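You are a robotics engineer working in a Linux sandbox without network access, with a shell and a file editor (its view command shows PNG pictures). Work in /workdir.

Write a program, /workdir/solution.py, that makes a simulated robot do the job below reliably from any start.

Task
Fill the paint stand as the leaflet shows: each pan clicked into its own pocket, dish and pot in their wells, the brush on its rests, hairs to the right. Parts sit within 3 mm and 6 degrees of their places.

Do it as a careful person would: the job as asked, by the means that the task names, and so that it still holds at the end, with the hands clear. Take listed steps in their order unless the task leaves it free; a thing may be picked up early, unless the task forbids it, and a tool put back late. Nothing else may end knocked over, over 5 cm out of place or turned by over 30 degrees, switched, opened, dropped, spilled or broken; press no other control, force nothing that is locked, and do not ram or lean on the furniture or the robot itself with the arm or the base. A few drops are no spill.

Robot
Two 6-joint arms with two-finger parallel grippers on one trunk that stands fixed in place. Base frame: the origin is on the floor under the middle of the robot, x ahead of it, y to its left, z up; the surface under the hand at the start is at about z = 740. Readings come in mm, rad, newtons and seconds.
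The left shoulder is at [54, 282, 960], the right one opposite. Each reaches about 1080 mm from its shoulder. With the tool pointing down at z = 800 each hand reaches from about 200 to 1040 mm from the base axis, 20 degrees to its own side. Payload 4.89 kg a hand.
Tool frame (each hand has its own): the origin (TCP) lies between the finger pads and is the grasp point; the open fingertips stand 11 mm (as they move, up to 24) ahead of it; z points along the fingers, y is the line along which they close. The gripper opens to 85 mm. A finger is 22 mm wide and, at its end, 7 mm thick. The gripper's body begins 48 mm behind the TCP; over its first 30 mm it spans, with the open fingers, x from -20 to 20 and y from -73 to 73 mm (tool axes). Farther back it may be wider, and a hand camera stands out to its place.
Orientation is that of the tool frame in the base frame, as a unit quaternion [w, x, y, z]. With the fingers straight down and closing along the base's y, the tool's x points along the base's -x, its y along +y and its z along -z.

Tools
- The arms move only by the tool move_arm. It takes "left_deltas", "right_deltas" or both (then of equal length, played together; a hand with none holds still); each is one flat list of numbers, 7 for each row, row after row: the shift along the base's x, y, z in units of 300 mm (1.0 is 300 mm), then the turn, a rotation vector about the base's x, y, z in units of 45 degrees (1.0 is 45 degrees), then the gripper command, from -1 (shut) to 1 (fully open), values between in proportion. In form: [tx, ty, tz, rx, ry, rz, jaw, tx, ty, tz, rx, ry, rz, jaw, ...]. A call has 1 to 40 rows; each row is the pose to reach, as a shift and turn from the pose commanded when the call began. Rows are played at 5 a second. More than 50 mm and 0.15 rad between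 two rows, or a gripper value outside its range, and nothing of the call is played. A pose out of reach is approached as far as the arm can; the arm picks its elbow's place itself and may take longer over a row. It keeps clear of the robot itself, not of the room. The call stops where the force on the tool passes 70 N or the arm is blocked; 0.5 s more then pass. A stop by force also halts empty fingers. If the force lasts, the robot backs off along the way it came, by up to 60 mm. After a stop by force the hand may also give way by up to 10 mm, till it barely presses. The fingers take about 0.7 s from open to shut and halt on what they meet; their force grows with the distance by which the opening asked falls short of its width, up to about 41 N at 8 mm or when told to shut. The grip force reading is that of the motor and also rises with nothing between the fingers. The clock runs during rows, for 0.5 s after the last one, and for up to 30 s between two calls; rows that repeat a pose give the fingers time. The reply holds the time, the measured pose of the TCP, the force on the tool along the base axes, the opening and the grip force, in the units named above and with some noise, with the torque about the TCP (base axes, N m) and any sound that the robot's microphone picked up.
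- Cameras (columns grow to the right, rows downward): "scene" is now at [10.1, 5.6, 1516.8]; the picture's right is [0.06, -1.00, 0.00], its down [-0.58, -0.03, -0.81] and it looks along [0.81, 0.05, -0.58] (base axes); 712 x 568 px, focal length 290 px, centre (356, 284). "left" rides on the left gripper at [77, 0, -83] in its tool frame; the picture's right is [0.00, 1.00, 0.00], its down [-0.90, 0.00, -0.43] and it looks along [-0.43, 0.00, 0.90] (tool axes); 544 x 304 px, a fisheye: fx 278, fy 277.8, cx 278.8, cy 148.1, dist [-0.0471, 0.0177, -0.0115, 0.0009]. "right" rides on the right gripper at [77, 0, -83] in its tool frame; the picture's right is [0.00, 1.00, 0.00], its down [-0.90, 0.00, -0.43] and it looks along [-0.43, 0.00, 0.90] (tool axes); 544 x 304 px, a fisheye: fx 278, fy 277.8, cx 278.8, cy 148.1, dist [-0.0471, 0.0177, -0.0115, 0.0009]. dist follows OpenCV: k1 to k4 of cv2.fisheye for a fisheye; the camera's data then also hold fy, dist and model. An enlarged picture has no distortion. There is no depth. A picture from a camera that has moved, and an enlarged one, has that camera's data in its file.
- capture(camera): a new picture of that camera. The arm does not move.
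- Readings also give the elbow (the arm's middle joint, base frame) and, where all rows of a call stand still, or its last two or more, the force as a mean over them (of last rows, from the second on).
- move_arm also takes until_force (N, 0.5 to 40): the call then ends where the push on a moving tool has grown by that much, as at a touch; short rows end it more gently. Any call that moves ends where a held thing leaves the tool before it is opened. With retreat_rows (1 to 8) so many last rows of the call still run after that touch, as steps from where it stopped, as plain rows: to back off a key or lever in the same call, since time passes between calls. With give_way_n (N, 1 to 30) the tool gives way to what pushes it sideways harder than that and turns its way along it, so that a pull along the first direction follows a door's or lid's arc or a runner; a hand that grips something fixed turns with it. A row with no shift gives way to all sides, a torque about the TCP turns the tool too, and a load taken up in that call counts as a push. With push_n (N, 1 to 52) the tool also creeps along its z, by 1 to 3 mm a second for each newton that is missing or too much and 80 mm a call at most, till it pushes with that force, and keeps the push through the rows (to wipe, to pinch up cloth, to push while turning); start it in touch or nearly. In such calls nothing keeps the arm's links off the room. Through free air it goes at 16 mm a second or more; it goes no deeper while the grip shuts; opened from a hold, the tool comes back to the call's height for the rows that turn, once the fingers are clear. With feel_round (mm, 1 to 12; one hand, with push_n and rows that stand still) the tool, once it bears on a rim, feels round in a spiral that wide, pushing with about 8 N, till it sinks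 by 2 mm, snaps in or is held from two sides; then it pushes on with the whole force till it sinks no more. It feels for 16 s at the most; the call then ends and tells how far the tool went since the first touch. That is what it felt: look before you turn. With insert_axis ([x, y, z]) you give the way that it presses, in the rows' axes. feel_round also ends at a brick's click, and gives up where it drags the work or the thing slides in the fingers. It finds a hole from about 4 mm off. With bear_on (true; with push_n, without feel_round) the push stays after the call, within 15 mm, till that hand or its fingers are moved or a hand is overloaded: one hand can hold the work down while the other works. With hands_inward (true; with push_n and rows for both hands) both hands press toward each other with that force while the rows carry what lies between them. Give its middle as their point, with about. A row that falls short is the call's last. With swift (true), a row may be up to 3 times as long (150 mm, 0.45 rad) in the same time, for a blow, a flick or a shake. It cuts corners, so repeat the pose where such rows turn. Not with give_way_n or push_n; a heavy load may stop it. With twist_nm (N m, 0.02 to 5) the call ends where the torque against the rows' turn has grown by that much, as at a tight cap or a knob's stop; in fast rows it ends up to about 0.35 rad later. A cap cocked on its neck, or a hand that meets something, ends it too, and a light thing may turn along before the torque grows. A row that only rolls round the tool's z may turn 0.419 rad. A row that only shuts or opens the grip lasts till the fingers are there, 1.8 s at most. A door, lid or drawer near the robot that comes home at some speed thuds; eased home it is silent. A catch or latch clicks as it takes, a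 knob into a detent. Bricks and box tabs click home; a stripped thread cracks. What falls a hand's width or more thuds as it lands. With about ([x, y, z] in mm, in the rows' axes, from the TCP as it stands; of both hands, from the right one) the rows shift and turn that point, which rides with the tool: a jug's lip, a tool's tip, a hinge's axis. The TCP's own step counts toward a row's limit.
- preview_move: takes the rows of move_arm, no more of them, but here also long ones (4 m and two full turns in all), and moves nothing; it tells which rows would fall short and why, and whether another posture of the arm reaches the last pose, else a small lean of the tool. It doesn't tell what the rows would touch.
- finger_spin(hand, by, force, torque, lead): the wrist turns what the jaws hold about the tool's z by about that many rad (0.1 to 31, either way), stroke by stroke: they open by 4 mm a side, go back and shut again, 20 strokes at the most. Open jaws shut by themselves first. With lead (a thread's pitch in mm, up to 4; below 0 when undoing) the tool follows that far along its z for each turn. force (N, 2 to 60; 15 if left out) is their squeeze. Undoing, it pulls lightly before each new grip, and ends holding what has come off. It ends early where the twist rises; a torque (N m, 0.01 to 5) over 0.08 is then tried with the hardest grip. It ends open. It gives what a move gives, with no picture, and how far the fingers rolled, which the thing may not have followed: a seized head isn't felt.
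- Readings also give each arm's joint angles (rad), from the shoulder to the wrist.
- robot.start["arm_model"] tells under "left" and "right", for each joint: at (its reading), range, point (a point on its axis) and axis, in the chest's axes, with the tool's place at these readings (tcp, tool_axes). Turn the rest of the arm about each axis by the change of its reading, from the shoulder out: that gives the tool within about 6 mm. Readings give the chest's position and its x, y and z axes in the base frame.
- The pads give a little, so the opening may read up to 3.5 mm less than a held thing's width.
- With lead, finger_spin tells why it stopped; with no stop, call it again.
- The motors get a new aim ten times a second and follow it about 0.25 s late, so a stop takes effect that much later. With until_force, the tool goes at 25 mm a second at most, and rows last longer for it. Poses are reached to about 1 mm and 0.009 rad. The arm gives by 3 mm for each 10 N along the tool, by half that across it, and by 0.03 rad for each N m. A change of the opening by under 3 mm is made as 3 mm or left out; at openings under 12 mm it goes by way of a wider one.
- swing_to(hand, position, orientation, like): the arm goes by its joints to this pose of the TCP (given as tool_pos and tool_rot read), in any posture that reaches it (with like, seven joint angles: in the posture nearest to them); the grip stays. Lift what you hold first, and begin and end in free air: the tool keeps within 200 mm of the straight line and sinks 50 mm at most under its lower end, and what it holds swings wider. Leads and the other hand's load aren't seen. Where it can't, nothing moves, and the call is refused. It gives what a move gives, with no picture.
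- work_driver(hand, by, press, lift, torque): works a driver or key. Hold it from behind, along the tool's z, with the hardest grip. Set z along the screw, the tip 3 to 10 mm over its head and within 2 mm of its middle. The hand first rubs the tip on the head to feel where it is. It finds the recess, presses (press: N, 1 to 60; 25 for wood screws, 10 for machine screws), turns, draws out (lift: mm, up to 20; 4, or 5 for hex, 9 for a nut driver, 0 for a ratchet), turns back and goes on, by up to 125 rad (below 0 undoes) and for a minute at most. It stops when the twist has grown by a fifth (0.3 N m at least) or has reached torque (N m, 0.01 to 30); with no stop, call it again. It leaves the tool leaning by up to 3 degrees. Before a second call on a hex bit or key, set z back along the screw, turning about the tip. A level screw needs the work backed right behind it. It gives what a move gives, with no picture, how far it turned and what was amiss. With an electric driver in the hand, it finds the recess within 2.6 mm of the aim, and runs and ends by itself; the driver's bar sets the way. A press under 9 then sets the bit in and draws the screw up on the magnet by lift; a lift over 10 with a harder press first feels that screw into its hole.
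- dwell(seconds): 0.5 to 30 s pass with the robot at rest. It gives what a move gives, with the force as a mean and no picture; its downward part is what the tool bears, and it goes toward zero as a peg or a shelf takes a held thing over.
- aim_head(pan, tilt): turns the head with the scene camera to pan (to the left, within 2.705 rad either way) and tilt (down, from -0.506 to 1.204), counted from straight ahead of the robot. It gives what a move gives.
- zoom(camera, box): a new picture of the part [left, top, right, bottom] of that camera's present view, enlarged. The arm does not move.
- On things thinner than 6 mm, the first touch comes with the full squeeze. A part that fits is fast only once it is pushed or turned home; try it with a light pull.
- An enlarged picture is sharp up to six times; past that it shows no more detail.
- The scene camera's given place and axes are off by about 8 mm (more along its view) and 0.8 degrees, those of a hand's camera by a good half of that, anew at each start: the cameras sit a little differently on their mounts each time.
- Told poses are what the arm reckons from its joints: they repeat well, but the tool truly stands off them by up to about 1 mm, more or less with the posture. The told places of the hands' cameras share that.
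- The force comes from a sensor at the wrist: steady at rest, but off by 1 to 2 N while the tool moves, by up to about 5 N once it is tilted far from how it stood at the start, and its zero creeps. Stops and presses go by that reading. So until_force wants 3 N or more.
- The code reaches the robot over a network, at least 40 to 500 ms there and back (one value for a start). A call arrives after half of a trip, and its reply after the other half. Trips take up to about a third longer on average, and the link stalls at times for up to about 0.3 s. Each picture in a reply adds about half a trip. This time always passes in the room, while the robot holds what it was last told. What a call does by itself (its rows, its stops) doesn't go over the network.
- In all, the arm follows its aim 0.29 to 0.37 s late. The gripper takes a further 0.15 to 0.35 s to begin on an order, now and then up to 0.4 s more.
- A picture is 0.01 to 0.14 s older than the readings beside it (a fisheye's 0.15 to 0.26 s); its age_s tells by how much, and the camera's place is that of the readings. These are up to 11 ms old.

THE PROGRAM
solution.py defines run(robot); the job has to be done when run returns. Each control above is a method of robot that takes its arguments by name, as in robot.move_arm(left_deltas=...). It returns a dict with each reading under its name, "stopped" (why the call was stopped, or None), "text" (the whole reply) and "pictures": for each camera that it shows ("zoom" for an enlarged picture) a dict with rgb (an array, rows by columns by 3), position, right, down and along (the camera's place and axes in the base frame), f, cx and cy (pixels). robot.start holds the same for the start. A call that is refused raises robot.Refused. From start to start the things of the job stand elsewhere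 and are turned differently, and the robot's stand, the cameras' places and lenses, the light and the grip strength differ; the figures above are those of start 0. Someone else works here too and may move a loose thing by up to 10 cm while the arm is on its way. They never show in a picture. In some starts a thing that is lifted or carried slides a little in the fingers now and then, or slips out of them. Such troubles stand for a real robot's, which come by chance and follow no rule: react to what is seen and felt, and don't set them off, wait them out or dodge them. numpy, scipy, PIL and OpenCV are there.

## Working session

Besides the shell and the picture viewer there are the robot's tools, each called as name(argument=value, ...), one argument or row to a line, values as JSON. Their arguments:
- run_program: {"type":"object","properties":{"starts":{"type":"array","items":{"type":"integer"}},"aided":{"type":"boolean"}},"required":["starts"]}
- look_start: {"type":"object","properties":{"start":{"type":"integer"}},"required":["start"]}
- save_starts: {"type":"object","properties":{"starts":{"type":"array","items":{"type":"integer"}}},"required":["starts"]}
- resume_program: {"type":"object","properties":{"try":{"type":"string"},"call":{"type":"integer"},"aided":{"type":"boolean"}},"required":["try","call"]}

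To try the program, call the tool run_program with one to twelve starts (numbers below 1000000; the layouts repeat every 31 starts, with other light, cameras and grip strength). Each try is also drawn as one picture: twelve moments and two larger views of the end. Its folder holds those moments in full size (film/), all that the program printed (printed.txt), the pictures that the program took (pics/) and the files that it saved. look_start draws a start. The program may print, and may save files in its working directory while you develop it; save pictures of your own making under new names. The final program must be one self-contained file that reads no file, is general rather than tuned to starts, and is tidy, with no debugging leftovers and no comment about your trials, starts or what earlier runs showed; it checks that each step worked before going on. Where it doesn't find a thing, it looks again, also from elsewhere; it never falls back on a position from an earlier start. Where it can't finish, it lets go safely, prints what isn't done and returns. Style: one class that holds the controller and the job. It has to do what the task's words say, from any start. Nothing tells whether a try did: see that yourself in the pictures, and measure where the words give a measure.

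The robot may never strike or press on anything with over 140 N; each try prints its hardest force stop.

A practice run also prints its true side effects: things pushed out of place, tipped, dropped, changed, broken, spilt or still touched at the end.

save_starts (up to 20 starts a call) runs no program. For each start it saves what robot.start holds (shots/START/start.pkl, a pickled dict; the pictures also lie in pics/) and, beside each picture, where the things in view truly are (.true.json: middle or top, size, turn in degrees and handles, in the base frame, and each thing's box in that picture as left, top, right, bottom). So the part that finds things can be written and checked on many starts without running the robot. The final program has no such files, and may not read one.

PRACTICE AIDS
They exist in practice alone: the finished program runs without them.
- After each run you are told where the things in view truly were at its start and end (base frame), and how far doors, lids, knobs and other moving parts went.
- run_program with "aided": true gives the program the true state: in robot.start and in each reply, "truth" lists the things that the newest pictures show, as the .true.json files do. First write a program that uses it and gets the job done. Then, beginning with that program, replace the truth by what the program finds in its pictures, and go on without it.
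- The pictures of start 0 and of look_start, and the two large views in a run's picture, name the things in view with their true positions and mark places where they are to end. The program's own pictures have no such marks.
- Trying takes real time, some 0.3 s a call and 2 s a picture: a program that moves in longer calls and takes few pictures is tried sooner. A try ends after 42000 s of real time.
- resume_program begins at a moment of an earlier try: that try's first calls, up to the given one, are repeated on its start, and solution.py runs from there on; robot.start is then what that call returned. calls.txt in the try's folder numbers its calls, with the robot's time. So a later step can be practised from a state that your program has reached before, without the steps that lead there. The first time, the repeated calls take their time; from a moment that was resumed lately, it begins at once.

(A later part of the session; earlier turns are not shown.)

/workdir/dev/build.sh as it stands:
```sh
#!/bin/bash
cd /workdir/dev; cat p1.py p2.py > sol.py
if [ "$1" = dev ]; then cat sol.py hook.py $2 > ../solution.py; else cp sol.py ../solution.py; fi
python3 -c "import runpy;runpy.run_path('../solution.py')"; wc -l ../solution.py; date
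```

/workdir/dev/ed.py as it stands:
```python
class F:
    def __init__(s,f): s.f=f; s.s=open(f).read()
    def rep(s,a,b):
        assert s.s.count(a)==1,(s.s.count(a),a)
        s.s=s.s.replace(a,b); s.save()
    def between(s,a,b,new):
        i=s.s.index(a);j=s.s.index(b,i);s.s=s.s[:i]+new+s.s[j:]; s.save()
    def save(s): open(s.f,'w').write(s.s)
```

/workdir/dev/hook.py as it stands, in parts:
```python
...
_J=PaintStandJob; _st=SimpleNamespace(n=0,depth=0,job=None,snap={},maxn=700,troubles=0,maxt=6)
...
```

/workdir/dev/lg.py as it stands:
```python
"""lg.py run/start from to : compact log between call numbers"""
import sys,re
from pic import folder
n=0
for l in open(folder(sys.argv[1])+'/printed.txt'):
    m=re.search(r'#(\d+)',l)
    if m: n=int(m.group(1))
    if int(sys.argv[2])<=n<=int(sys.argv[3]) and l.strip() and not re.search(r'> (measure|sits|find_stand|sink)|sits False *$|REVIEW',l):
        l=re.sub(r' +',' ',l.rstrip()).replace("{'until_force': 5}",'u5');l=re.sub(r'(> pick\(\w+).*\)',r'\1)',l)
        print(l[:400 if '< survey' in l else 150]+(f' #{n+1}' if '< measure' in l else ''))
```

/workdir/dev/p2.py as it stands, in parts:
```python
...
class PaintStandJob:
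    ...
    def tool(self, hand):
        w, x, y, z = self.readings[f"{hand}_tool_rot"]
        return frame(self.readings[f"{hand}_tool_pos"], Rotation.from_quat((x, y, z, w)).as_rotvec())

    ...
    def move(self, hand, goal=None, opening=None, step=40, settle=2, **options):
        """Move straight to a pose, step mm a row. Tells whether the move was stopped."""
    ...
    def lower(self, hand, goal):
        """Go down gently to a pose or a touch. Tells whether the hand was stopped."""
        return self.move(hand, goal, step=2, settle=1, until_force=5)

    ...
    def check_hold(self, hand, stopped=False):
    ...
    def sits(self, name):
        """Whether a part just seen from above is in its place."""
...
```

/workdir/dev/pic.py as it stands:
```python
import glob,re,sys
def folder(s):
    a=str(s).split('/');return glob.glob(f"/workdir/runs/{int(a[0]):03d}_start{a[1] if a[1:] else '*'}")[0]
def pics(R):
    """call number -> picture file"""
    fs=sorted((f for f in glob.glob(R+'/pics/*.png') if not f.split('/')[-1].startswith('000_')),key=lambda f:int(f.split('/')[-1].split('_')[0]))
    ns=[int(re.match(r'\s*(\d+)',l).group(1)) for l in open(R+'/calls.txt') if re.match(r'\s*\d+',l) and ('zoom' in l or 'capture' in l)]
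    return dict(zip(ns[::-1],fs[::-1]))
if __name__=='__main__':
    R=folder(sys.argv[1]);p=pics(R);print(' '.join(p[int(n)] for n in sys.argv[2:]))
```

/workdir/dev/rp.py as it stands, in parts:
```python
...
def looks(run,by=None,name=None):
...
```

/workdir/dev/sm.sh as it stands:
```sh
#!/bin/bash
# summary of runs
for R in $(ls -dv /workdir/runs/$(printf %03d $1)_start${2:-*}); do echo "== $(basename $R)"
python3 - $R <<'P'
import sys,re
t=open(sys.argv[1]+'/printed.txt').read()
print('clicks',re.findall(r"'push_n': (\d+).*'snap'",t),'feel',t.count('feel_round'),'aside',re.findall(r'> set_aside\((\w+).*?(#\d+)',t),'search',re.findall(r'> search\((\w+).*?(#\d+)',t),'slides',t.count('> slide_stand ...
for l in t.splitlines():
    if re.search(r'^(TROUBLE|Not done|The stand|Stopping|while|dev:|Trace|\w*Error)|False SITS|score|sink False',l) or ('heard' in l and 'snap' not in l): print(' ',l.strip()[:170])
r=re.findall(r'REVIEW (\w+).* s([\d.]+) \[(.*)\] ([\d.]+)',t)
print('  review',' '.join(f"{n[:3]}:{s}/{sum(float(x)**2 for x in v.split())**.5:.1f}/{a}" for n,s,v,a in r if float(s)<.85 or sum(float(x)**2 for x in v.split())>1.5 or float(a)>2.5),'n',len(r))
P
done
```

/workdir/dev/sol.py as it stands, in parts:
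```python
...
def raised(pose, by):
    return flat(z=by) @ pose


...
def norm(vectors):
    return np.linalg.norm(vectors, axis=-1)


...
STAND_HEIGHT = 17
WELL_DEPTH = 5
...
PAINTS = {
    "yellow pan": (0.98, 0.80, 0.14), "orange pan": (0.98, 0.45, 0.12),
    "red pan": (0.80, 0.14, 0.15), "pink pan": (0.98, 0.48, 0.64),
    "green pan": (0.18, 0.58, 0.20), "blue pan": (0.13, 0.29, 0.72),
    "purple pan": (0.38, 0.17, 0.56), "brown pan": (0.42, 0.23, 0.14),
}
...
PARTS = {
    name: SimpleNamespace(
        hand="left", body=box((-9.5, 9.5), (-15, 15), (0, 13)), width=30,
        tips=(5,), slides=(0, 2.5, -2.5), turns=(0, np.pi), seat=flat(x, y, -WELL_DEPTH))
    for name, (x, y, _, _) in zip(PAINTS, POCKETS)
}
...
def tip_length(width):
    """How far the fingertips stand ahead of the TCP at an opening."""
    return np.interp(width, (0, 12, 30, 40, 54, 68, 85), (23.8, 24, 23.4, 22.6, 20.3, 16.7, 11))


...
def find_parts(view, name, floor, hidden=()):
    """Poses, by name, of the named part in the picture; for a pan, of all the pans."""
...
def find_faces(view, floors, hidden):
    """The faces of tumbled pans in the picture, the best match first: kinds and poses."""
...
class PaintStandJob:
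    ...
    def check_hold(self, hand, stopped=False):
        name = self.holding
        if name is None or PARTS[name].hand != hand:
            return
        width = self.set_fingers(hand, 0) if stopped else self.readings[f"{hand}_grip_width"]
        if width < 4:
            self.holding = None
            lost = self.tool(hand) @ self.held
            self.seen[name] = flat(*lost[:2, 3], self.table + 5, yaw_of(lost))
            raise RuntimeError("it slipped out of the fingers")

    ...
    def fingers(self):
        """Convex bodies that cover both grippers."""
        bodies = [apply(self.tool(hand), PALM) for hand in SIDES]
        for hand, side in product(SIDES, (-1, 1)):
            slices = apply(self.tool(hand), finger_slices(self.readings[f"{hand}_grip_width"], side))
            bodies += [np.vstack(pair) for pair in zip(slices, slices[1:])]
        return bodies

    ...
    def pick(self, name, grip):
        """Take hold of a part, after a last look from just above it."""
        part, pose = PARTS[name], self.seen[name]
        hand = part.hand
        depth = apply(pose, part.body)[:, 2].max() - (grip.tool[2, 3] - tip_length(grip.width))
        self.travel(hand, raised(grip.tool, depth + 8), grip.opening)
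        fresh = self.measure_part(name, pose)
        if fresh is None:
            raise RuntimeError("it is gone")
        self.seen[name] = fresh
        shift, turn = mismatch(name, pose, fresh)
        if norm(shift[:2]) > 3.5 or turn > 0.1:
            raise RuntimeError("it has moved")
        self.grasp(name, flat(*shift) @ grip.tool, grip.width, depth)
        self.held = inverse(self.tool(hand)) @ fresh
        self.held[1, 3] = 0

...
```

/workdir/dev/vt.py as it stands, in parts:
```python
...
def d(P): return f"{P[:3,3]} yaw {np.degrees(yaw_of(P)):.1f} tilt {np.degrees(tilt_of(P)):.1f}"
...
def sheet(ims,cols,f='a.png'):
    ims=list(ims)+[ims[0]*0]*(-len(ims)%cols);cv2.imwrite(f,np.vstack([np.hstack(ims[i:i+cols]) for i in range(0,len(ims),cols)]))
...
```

View /workdir/dev/a.png

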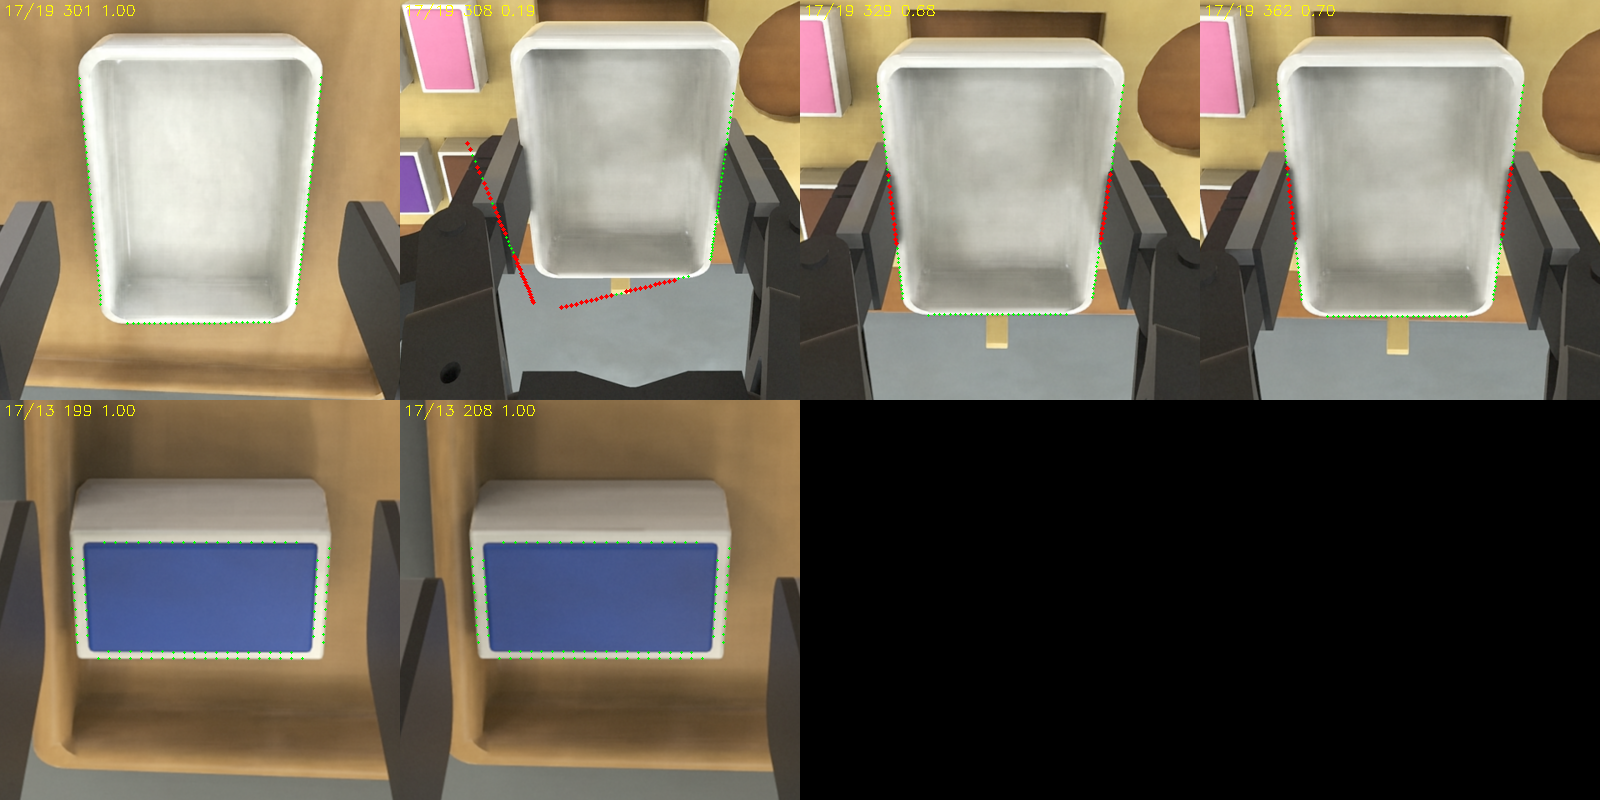

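```bash
cd /workdir/dev && python3 - <<'E'
from ed import F
f=F('p2.py')
f.between("        stopped = self.lower(hand, raised(goal, -5))","    def sits(self",'''        stopped = self.lower(hand, raised(goal, -5))
        self.check_hold(hand)
        bottom = goal[2, 3]
        if name != "brush":
            # Where the fingertips meet the stand first, the part sinks the rest by itself.
            bottom = max(bottom, self.table + STAND_HEIGHT + tip_length(PARTS[name].width) - 1.5)
            if bottom + 2.7 < self.tool(hand)[2, 3] < goal[2, 3] + WELL_DEPTH + 2:
                self.move(hand, settle=5, push_n=10, feel_round=3)
                self.check_hold(hand)
        return stopped and self.tool(hand)[2, 3] <= bottom + 2.7

''')
E
cat > inj.py <<'E'

_st.maxt=28;_st.maxn=1100
_c1=_J.call;_dropped=set();_rng=[]
def _ci(self,control,**k):
    if not _rng: _rng.append(np.random.default_rng(int(abs(self.robot.start['left_tool_pos'][0])*10)+SEED))
    if control=='move_arm' and len(k)==1 and self.holding and self.holding not in _dropped:
        key=list(k)[0];rows=np.reshape(k[key],(-1,7))
        if norm(rows[-1,:2])*300>80:
            _dropped.add(self.holding)
            if _rng[0].random()<(.55 if self.holding in PAINTS else .8):
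                n=_rng[0].integers(0,len(rows)-2);rows=rows[:n+2].copy();rows[n:,6]=(PARTS[self.holding].width+5)/42.5-1
                _c1(self,control,**{key:rows.ravel().tolist()})
                up=np.zeros((7,7));up[:,2]=.1*(self.holding=='pot');up[:,6]=-1;up[:2,6]=rows[-1,6]
                r=_c1(self,control,**{key:up.ravel().tolist()});print('INJECT',self.holding)
                r=dict(r,stopped='injected');self.readings.update(r);return r
    return _c1(self,control,**k)
_J.call=_ci
SEED=1
E
sed -i "s/False SITS|score|sink False/False SITS|pan score|dish score|pot score|brush score|sink False|roll_over True/" sm.sh; ./build.sh dev inj.py
```

```text
1433 ../solution.py
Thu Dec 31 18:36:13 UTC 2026
```

run_program(
  starts=[22,23,24,25],
)

```text
start 22: the program ran to its end; ended at 1494 s after 958 calls; force stops 0; side effects: paint brush on the floor; picture: runs/018_start22/film.png
truly, at the start (base frame, mm): wooden paint stand middle [897.0, 60.0, 754.0], turned 168.0 degrees; enamel mixing dish middle [924.0, -207.0, 753.0], turned -90.0 degrees; enamel water pot middle [922.0, -307.0, 770.0], turned -94.0 degrees; red mop brush middle [810.0, -250.0, 759.0], turned -94.0 degrees; yellow paint pan middle [908.0, 272.0, 750.0], turned 46.0 degrees; orange paint pan middle [829.0, 398.0, 750.0], turned -86.0 degrees; red paint pan middle [932.0, 336.0, 750.0], turned 9.0 degrees; pink paint pan middle [829.0, 282.0, 750.0], turned -88.0 degrees; green paint pan middle [878.0, 379.0, 750.0], turned -105.0 degrees; blue paint pan middle [993.0, 306.0, 750.0], turned 170.0 degrees; purple paint pan middle [829.0, 340.0, 750.0], turned -96.0 degrees; brown paint pan middle [978.0, 420.0, 750.0], turned 0.0 degrees; paint pan tray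 middle [895.0, 340.0, 746.0], turned -90.0 degrees
truly, at the end (base frame, mm): wooden paint stand middle [739.0, -5.0, 754.0], turned 167.0 degrees; enamel mixing dish middle [704.0, -16.0, 761.0], turned -13.0 degrees; enamel water pot middle [640.0, -17.0, 778.0], turned -70.0 degrees; red mop brush middle [133.0, 398.0, 5.0], turned -67.0 degrees; yellow paint pan middle [831.0, -70.0, 759.0], turned -13.0 degrees; orange paint pan middle [805.0, -64.0, 759.0], turned -13.0 degrees; red paint pan middle [780.0, -59.0, 759.0], turned -13.0 degrees; pink paint pan middle [755.0, -53.0, 759.0], turned -13.0 degrees; green paint pan middle [843.0, -18.0, 759.0], turned 167.0 degrees; blue paint pan middle [818.0, -12.0, 759.0], turned 167.0 degrees; purple paint pan middle [792.0, -6.0, 759.0], turned 167.0 degrees; brown paint pan middle [767.0, 0.0, 759.0], turned -13.0 degrees; paint pan tray middle [895.0, 340.0, 746.0], turned -90.0 degrees
truly, parts that move: brown mailer front wall turns from 90 (shut) to 0 (open) degrees: 0 at the start, 0 to 0 on the way, 0 at the end

start 23: the program ran to its end; ended at 1142 s after 794 calls; force stops 0; side effects: none; picture: runs/018_start23/film.png
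truly, at the start (base frame, mm): wooden paint stand middle [824.0, -37.0, 754.0], turned 75.0 degrees; enamel mixing dish middle [865.0, -305.0, 753.0], turned -94.0 degrees; enamel water pot middle [856.0, -404.0, 770.0], turned -98.0 degrees; red mop brush middle [749.0, -341.0, 759.0], turned -98.0 degrees; yellow paint pan middle [811.0, 229.0, 750.0], turned -41.0 degrees; orange paint pan middle [784.0, 331.0, 750.0], turned -96.0 degrees; red paint pan middle [867.0, 266.0, 750.0], turned -52.0 degrees; pink paint pan middle [748.0, 206.0, 750.0], turned 26.0 degrees; green paint pan middle [827.0, 321.0, 750.0], turned 6.0 degrees; blue paint pan middle [897.0, 177.0, 750.0], turned 108.0 degrees; purple paint pan middle [775.0, 274.0, 750.0], turned -106.0 degrees; brown paint pan middle [946.0, 328.0, 750.0], turned -166.0 degrees; paint pan tray middle [840.0, 263.0, 746.0], turned -100.0 degrees; yellow t-shirt middle [829.0, 562.0, 778.0], its own corners (two of the hem, then the upper outer ends) [[772.0, 566.0, 745.0], [810.0, 560.0, 745.0], [854.0, 466.0, 745.0], [782.0, 641.0, 745.0]], the middle of its top edge [924.0, 555.0, 745.0], 20% lying open; plywood shirt bin middle [830.0, 555.0, 765.0], turned -90.0 degrees; water pot tray middle [824.0, -349.0, 750.0], turned -98.0 degrees
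truly, at the end (base frame, mm): wooden paint stand middle [824.0, -37.0, 754.0], turned 76.0 degrees; enamel mixing dish middle [815.0, -3.0, 761.0], turned -104.0 degrees; enamel water pot middle [814.0, 63.0, 778.0], turned -78.0 degrees; red mop brush middle [879.0, -49.0, 767.0], turned 76.0 degrees; yellow paint pan middle [757.0, -127.0, 759.0], turned -104.0 degrees; orange paint pan middle [763.0, -102.0, 759.0], turned -104.0 degrees; red paint pan middle [769.0, -77.0, 759.0], turned -104.0 degrees; pink paint pan middle [776.0, -51.0, 759.0], turned -104.0 degrees; green paint pan middle [809.0, -140.0, 759.0], turned 76.0 degrees; blue paint pan middle [815.0, -115.0, 759.0], turned 76.0 degrees; purple paint pan middle [822.0, -90.0, 759.0], turned 76.0 degrees; brown paint pan middle [828.0, -65.0, 759.0], turned 76.0 degrees; yellow t-shirt middle [829.0, 562.0, 778.0], its own corners (two of the hem, then the upper outer ends) [[772.0, 566.0, 745.0], [810.0, 560.0, 745.0], [854.0, 466.0, 745.0], [782.0, 641.0, 745.0]], the middle of its top edge [924.0, 555.0, 745.0], 20% lying open; water pot tray middle [830.0, -350.0, 750.0], turned -98.0 degrees; plywood shirt bin middle [830.0, 555.0, 765.0], turned -90.0 degrees

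start 24: the program ran to its end; ended at 1616 s after 1091 calls; force stops 0; side effects: none; picture: runs/018_start24/film.png
truly, at the start (base frame, mm): wooden paint stand middle [861.0, 26.0, 754.0], turned -145.0 degrees; enamel mixing dish middle [872.0, -218.0, 753.0], turned -76.0 degrees; enamel water pot middle [894.0, -315.0, 770.0], turned -80.0 degrees; red mop brush middle [773.0, -287.0, 759.0], turned -80.0 degrees; yellow paint pan middle [824.0, 309.0, 750.0], turned -145.0 degrees; orange paint pan middle [770.0, 378.0, 750.0], turned -108.0 degrees; red paint pan middle [909.0, 316.0, 750.0], turned -95.0 degrees; pink paint pan middle [770.0, 277.0, 750.0], turned -96.0 degrees; green paint pan middle [864.0, 351.0, 750.0], turned 112.0 degrees; blue paint pan middle [885.0, 270.0, 750.0], turned 143.0 degrees; purple paint pan middle [778.0, 334.0, 750.0], turned -104.0 degrees; brown paint pan middle [917.0, 374.0, 750.0], turned -103.0 degrees; paint pan tray middle [844.0, 325.0, 746.0], turned -98.0 degrees
truly, at the end (base frame, mm): wooden paint stand middle [721.0, 75.0, 754.0], turned -145.0 degrees; enamel mixing dish middle [872.0, -218.0, 753.0], turned -76.0 degrees; enamel water pot middle [894.0, -315.0, 770.0], turned -80.0 degrees; red mop brush middle [773.0, -287.0, 759.0], turned -80.0 degrees; yellow paint pan middle [831.0, 99.0, 759.0], turned -145.0 degrees; orange paint pan middle [810.0, 84.0, 759.0], turned -145.0 degrees; red paint pan middle [788.0, 70.0, 759.0], turned -145.0 degrees; pink paint pan middle [767.0, 55.0, 759.0], turned -145.0 degrees; green paint pan middle [801.0, 144.0, 759.0], turned -145.0 degrees; blue paint pan middle [779.0, 129.0, 759.0], turned -145.0 degrees; purple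 paint pan middle [589.0, 279.0, 747.0], turned 0.0 degrees; brown paint pan middle [780.0, 181.0, 767.0], turned -131.0 degrees; paint pan tray middle [856.0, 332.0, 746.0], turned -95.0 degrees; watercolour set leaflet middle [1131.0, 56.0, 873.0], turned -88.0 degrees; plywood shirt bin middle [830.0, 605.0, 765.0], turned -90.0 degrees; yellow t-shirt middle [829.0, 612.0, 778.0], its own corners (two of the hem, then the upper outer ends) [[772.0, 616.0, 745.0], [810.0, 610.0, 745.0], [854.0, 516.0, 745.0], [782.0, 691.0, 745.0]], the middle of its top edge [924.0, 605.0, 745.0], 20% lying open

start 25: the program ran to its end; ended at 1043 s after 718 calls; force stops 0; side effects: none; picture: runs/018_start25/film.png
truly, at the start (base frame, mm): wooden paint stand middle [843.0, -25.0, 754.0], turned -90.0 degrees; enamel mixing dish middle [891.0, -322.0, 753.0], turned -101.0 degrees; enamel water pot middle [869.0, -420.0, 770.0], turned -105.0 degrees; red mop brush middle [771.0, -343.0, 759.0], turned -105.0 degrees; yellow paint pan middle [848.0, 169.0, 750.0], turned -25.0 degrees; orange paint pan middle [779.0, 298.0, 750.0], turned -86.0 degrees; red paint pan middle [937.0, 244.0, 750.0], turned 13.0 degrees; pink paint pan middle [793.0, 201.0, 750.0], turned 115.0 degrees; green paint pan middle [856.0, 306.0, 750.0], turned -56.0 degrees; blue paint pan middle [911.0, 182.0, 750.0], turned -85.0 degrees; purple paint pan middle [779.0, 240.0, 750.0], turned -96.0 degrees; brown paint pan middle [911.0, 298.0, 750.0], turned -95.0 degrees; paint pan tray middle [845.0, 240.0, 746.0], turned -90.0 degrees
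truly, at the end (base frame, mm): wooden paint stand middle [841.0, -23.0, 754.0], turned -90.0 degrees; enamel mixing dish middle [858.0, -53.0, 761.0], turned -90.0 degrees; enamel water pot middle [874.0, -117.0, 778.0], turned -108.0 degrees; red mop brush middle [809.0, -155.0, 760.0], turned -129.0 degrees; yellow paint pan middle [885.0, 81.0, 759.0], turned -90.0 degrees; orange paint pan middle [885.0, 55.0, 759.0], turned -90.0 degrees; red paint pan middle [885.0, 29.0, 759.0], turned -90.0 degrees; pink paint pan middle [884.0, 3.0, 759.0], turned 90.0 degrees; green paint pan middle [831.0, 81.0, 759.0], turned -90.0 degrees; blue paint pan middle [831.0, 55.0, 759.0], turned -90.0 degrees; purple paint pan middle [831.0, 29.0, 759.0], turned -90.0 degrees; brown paint pan middle [830.0, 3.0, 759.0], turned 90.0 degrees; water pot tray middle [844.0, -361.0, 750.0], turned -105.0 degrees; watercolour set leaflet middle [1110.0, -17.0, 873.0], turned -87.0 degrees; paint pan tray middle [845.0, 240.0, 746.0], turned -90.0 degrees; yellow t-shirt middle [829.0, 562.0, 778.0], its own corners (two of the hem, then the upper outer ends) [[772.0, 566.0, 745.0], [810.0, 560.0, 745.0], [854.0, 466.0, 745.0], [782.0, 641.0, 745.0]], the middle of its top edge [924.0, 555.0, 745.0], 20% lying open
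```

```bash
cd /workdir/dev; ./sm.sh 18 | sed 's/it slipped out of the fingers/slip/'
```

```text
== 018_start22
clicks ['30', '30', '40', '30', '30', '30', '30', '30'] feel 0 aside [('red', '#226'), ('green', '#318'), ('blue', '#357'), ('brown', '#464')] search [('brush', '#571'), ('brush', '#602'), ('brush', '#620'), ('brush', '#646'), ('brush', '#664'), ('brush', '#690'), ('brush', '#708'), ('brush', '#734'), ('brush', '#752'), ('brush', '#778'), ('brush', '#796'), ('brush', '#822'), ('brush', '#840'), ('brush', '#921'), ('brush', '#939')] slides 4
  TROUBLE #51 yellow pan: the stand has moved
  TROUBLE #116 orange pan: slip
  ..< roll_over True
  TROUBLE #176 red pan: slip
  TROUBLE #186 red pan: the fingers met something
  TROUBLE #201 red pan: the fingers met something
  TROUBLE #208 red pan: the fingers met something
  TROUBLE #295 green pan: slip
  TROUBLE #303 green pan: the fingers met something
  TROUBLE #374 blue pan: slip
  TROUBLE #413 purple pan: slip
  TROUBLE #424 purple pan: the fingers missed it
  TROUBLE #481 brown pan: slip
  TROUBLE #537 pot: slip
  ..  #566 right {} [791.9, -178.0, 833.7] F [-0.2, 0.2, 1.8] w 0.0  {'heard': 'thud'}
  TROUBLE #567 brush: slip
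  TROUBLE #595 brush: it is not to be seen
  TROUBLE #620 brush: it is not to be seen
  TROUBLE #639 brush: it is not to be seen
  TROUBLE #664 brush: it is not to be seen
  TROUBLE #683 brush: it is not to be seen
  TROUBLE #708 brush: it is not to be seen
  TROUBLE #727 brush: it is not to be seen
  TROUBLE #752 brush: it is not to be seen
  TROUBLE #771 brush: it is not to be seen
  TROUBLE #796 brush: it is not to be seen
  TROUBLE #815 brush: it is not to be seen
  TROUBLE #840 brush: it is not to be seen
  TROUBLE #859 brush: it is not to be seen
  TROUBLE #939 brush: it is not to be seen
  TROUBLE #958 brush: it is not to be seen dev: too many troubles
  review dis:1.00/1.8/0.0 n 10
== 018_start23
clicks ['30', '30', '40', '30', '30', '40', '30', '30'] feel 0 aside [('pink', '#356'), ('pink', '#384'), ('purple', '#544'), ('brown', '#583'), ('dish', '#656')] search [('orange', '#128'), ('orange', '#170'), ('orange', '#192'), ('orange', '#222'), ('orange', '#244'), ('pink', '#342'), ('pot', '#697')] slides 2
  TROUBLE #102 orange pan: slip
  ..< roll_over True
  TROUBLE #163 orange pan: it is not to be seen
  TROUBLE #192 orange pan: it is not to be seen
  TROUBLE #215 orange pan: it is not to be seen
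  TROUBLE #244 orange pan: it is not to be seen
  ...< roll_over True
  TROUBLE #309 red pan: slip
  TROUBLE #374 pink pan: slip
  TROUBLE #431 green pan: slip
  ..< roll_over True
  ..< roll_over True
  TROUBLE #534 purple pan: slip
  TROUBLE #628 dish: slip
  TROUBLE #636 dish: it has moved
  TROUBLE #649 dish: it has moved
  TROUBLE #694 pot: slip
  TROUBLE #734 brush: slip
  The stand is filled.
  review  n 11
== 018_start24
clicks ['30', '30', '30', '30', '30', '30'] feel 0 aside [('red', '#147')] search [('red', '#130'), ('purple', '#354'), ('purple', '#374'), ('purple', '#404'), ('purple', '#424'), ('purple', '#454'), ('purple', '#474'), ('purple', '#504'), ('purple', '#524'), ('purple', '#554'), ('purple', '#574'), ('purple', '#604'), ('purple', '#624'), ('brown', '#682'), ('brown', '#702'), ('brown', '#732'), ('brown', '#752'), ('brown', '#782'), ('brown', '#802'), ('brown', '#832'), ('brown', '#852'), ('brown', '#901'), ('brown', '#942'), ('brown', '#990')] slides 1
  TROUBLE #126 red pan: slip
  TROUBLE #215 green pan: slip
  TROUBLE #254 blue pan: slip
  ..< roll_over True
  ..< roll_over True
  TROUBLE #328 purple pan: slip
  TROUBLE #345 purple pan: the fingers missed it
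  TROUBLE #373 purple pan: the fingers missed it
  TROUBLE #395 purple pan: the fingers missed it
  TROUBLE #423 purple pan: the fingers missed it
  TROUBLE #445 purple pan: the fingers missed it
  TROUBLE #473 purple pan: the fingers missed it
  TROUBLE #495 purple pan: the fingers missed it
  TROUBLE #523 purple pan: the fingers missed it
  TROUBLE #545 purple pan: the fingers missed it
  TROUBLE #573 purple pan: the fingers missed it
  TROUBLE #595 purple pan: the fingers missed it
  TROUBLE #623 purple pan: the fingers missed it
  TROUBLE #645 purple pan: the fingers missed it
  TROUBLE #657 brown pan: slip
  TROUBLE #673 brown pan: the fingers missed it
  TROUBLE #701 brown pan: the fingers missed it
  TROUBLE #723 brown pan: the fingers missed it
  TROUBLE #751 brown pan: the fingers missed it
  TROUBLE #773 brown pan: the fingers missed it
  TROUBLE #801 brown pan: the fingers missed it
  TROUBLE #823 brown pan: the fingers missed it
  TROUBLE #851 brown pan: the fingers missed it
  ...< roll_over True
  ..< roll_over True
  TROUBLE #935 brown pan: it is not to be seen
  ...< roll_over True
  ..< roll_over True
  ..< roll_over True
  ..< roll_over True
  ...< roll_over True
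  ..< roll_over True
  ..< roll_over True
  ..< roll_over True
  TROUBLE #1028 brown pan: it is not where it was seen
  ..< roll_over True
  ..< roll_over True
  ..< roll_over True
  ..< roll_over True
  ..< roll_over True
  ..< roll_over True
  ..< roll_over True
  TROUBLE #1091 brown pan: it is not where it was seen dev: too many troubles
  review  n 0
== 018_start25
clicks ['30', '40', '40', '30', '30', '30', '30', '30'] feel 0 aside [('yellow', '#74')] search [('pot', '#396'), ('brush', '#436')] slides 2
  TROUBLE #115 orange pan: slip
  TROUBLE #124 orange pan: the fingers met something
  TROUBLE #140 orange pan: the fingers met something
  TROUBLE #148 orange pan: the fingers met something
  TROUBLE #164 orange pan: the fingers missed it
  TROUBLE #358 dish: slip
  TROUBLE #393 pot: slip
  TROUBLE #432 brush: slip
  TROUBLE #450 brush: it has moved
  TROUBLE #465 brush: it has moved
  TROUBLE #473 brush: the fingers missed it
  TROUBLE #488 brush: it has moved
  TROUBLE #496 brush: the fingers missed it
  TROUBLE #511 brush: it has moved
  TROUBLE #519 brush: the fingers missed it
  TROUBLE #534 brush: it has moved
  TROUBLE #542 brush: the fingers missed it
  TROUBLE #557 brush: it has moved
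  TROUBLE #565 brush: the fingers missed it
  TROUBLE #583 brush: the fingers missed it
  TROUBLE #591 brush: the fingers missed it
  TROUBLE #635 brush: the fingers missed it
  TROUBLE #643 brush: the fingers missed it
  TROUBLE #663 brush: the fingers missed it
  TROUBLE #671 brush: the fingers missed it
  TROUBLE #687 brush: the fingers missed it
  TROUBLE #695 brush: the fingers missed it
  TROUBLE #710 brush: it has moved
  TROUBLE #718 brush: the fingers missed it dev: too many troubles
  review  n 10
```

```bash
cd /workdir/dev && python3 lg.py 18/24 329 345 | cut -c1-120; python3 lg.py 18/24 1028 1050| cut -c1-120; python3 lg.py 18/25 466 473| cut -c1-140; cat > t15.py <<'E'
from rp import *
import sys
ims=[]
for a in sys.argv[1:]:
    run,ns=a.split(':');Ls=[L for L in looks(run,['sight','search','roll_over','measure_part']) if any(n-12<L.n<=n for n in map(int,ns.split(',')))]
    for n in map(int,ns.split(',')):
        L=[L for L in Ls if L.n<=n][-1];im=L.view.rgb[...,::-1].astype(np.uint8)
        if L.view.f<600 and 'pan' in L.name and L.by!='search': im=im[136:408,136:408]
        im=cv2.resize(im,(330,330),interpolation=cv2.INTER_AREA);cv2.putText(im,f'{run} {L.n} {L.by}',(3,15),0,.5,(0,255,255));ims.append(im)
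sheet(ims,min(4,len(ims)))
E
python3 t15.py 18/24:345,673,1032,1036 18/25:473 18/22:186,303,424 18/25:124 18/23:128,139,636
```

```text
.> sight(purple pan, []) #329 t532.9
..> roll_over(purple pan, view) #332 t534.3
... #342 left u5 [743.5, 226.1, 775.6] F [0.5, -0.5, 1.1] w 36.0 STOP
TROUBLE #345 purple pan: the fingers missed it
TROUBLE #1028 brown pan: it is not where it was seen
.> sight(brown pan, []) #1029 t1522.8
..> roll_over(brown pan, view) #1032 t1526.4
..< roll_over True
..> roll_over(brown pan, view) #1041 t1539.9
..< roll_over True
..> roll_over(brown pan, view) #1050 t1553.3
..< roll_over True
.> sight(brush, [2]) #466 t708.8
.< sight tool=[ 722.75 -143.09 801.52] y79.3 t0.0 width=10 opening=21 proper=True cost=1.18 seen [ 721.45 -149.96 785.55] y-100.7 t0.0
.> pick(brush) #468 t710.2
..< measure_part [ 721.44 -150.89 785.68] y-100.6 t0.1 delta [ 0.91 0.16 0.13 -0. 0.07 0.12] #470
.. #471 right u5 [722.9, -144.1, 801.5] F [-0.4, -0.5, 0.0] w 20.8
TROUBLE #473 brush: the fingers missed it
```

View /workdir/dev/a.png

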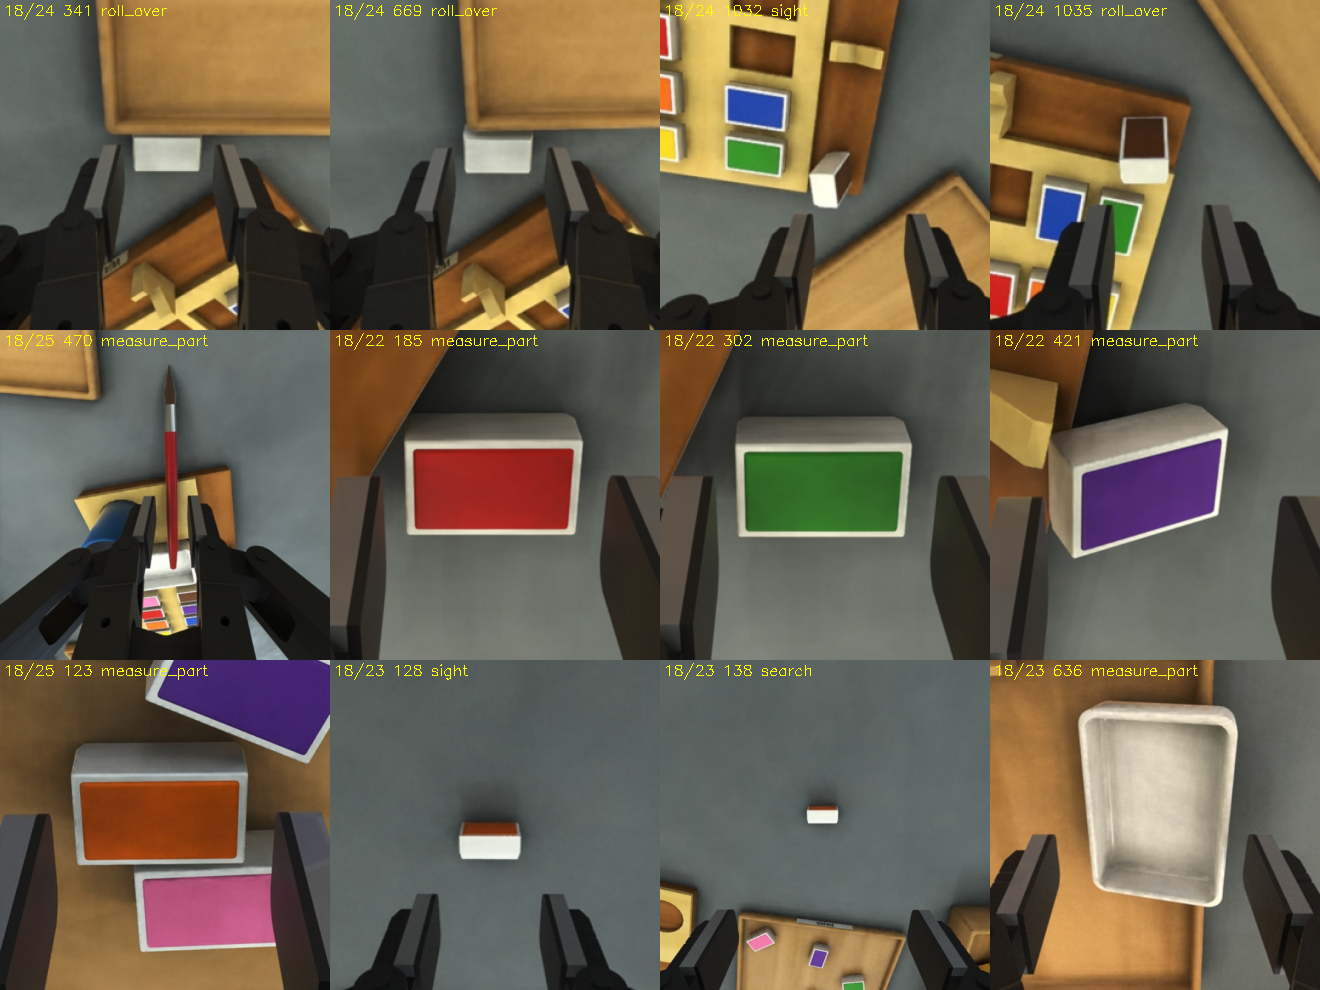

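```bash
cd /workdir/dev && cat > t16.py <<'E'
from rp import *
import rp,sys
for L in looks('18/23',['sight']):
    if L.n==128:
        print([(f,d(P)) for f,P in find_faces(L.view,(742,757),L.job.fingers())],{n:d(P) for n,P in find_parts(L.view,'red pan',740).items()},{n:P[:2,3].round() for n,P in L.job.seen.items() if P[0,3]<700})
s0=rp.spread_of
ok=[]
for run in '17/13 17/14 17/15 17/16 17/17 17/18 17/19 17/20 17/21 18/23 18/25'.split():
    for L in looks(run,['sight','measure_part'],'brush'):
        if run=='18/25' and L.n>500: continue
        z=L.guess[2,3] if L.guess is not None else 762
        rp.spread_of=s0;A=find_parts(L.view,'brush',z,L.job.fingers() if L.by=='sight' else ()).get('brush')
        rp.spread_of=lambda *a:(10,10,12,.001,.2,.2);B=find_parts(L.view,'brush',z,L.job.fingers() if L.by=='sight' else ()).get('brush')
        if run=='18/25' and L.n>432: print(L.n,L.by,A is not None and d(A),'|',B is not None and d(B))
        elif B is not None: ok.append(np.degrees(B[2,0]))
        else: print('none',run,L.n,A is None)
print(len(ok),np.percentile(ok,[0,5,50,95,100]))
E
python3 t16.py
```

```text
[('side', '[590.72 278.81 760.03] yaw -179.9 tilt 0.0'), ('side', '[589.3  278.82 763.14] yaw -179.9 tilt 0.0')] {'purple pan': '[784.13 272.83 740.02] yaw -105.5 tilt 0.0', 'pink pan': '[591.46 281.24 748.05] yaw -177.5 tilt 27.5'} {'pink pan': array([585., 279.])}
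435 sight False | [ 722.59 -146.33  774.9 ] yaw -100.4 tilt 5.1
436 sight False | False
446 sight [ 722.3  -145.39  769.78] yaw -101.7 tilt 0.0 | [ 722.61 -144.57  768.27] yaw -101.2 tilt 4.0
450 measure_part False | False
461 sight [ 722.31 -145.47  768.96] yaw -101.5 tilt 0.0 | [ 722.57 -144.74  767.55] yaw -101.2 tilt 3.5
465 measure_part False | False
468 sight False | False
470 measure_part [ 721.43 -150.92  785.76] yaw -100.6 tilt 0.1 | [ 722.37 -147.22  774.87] yaw -100.5 tilt 5.5
484 sight [ 722.22 -145.57  769.34] yaw -101.6 tilt 0.0 | [ 722.5  -144.8   767.84] yaw -101.2 tilt 3.7
488 measure_part False | False
491 sight False | False
493 measure_part [ 721.52 -150.18  785.47] yaw -100.6 tilt 0.1 | [ 722.51 -146.57  774.2 ] yaw -100.5 tilt 5.8
45 [-3.8   0.68  2.46  5.04  6.6 ]
```

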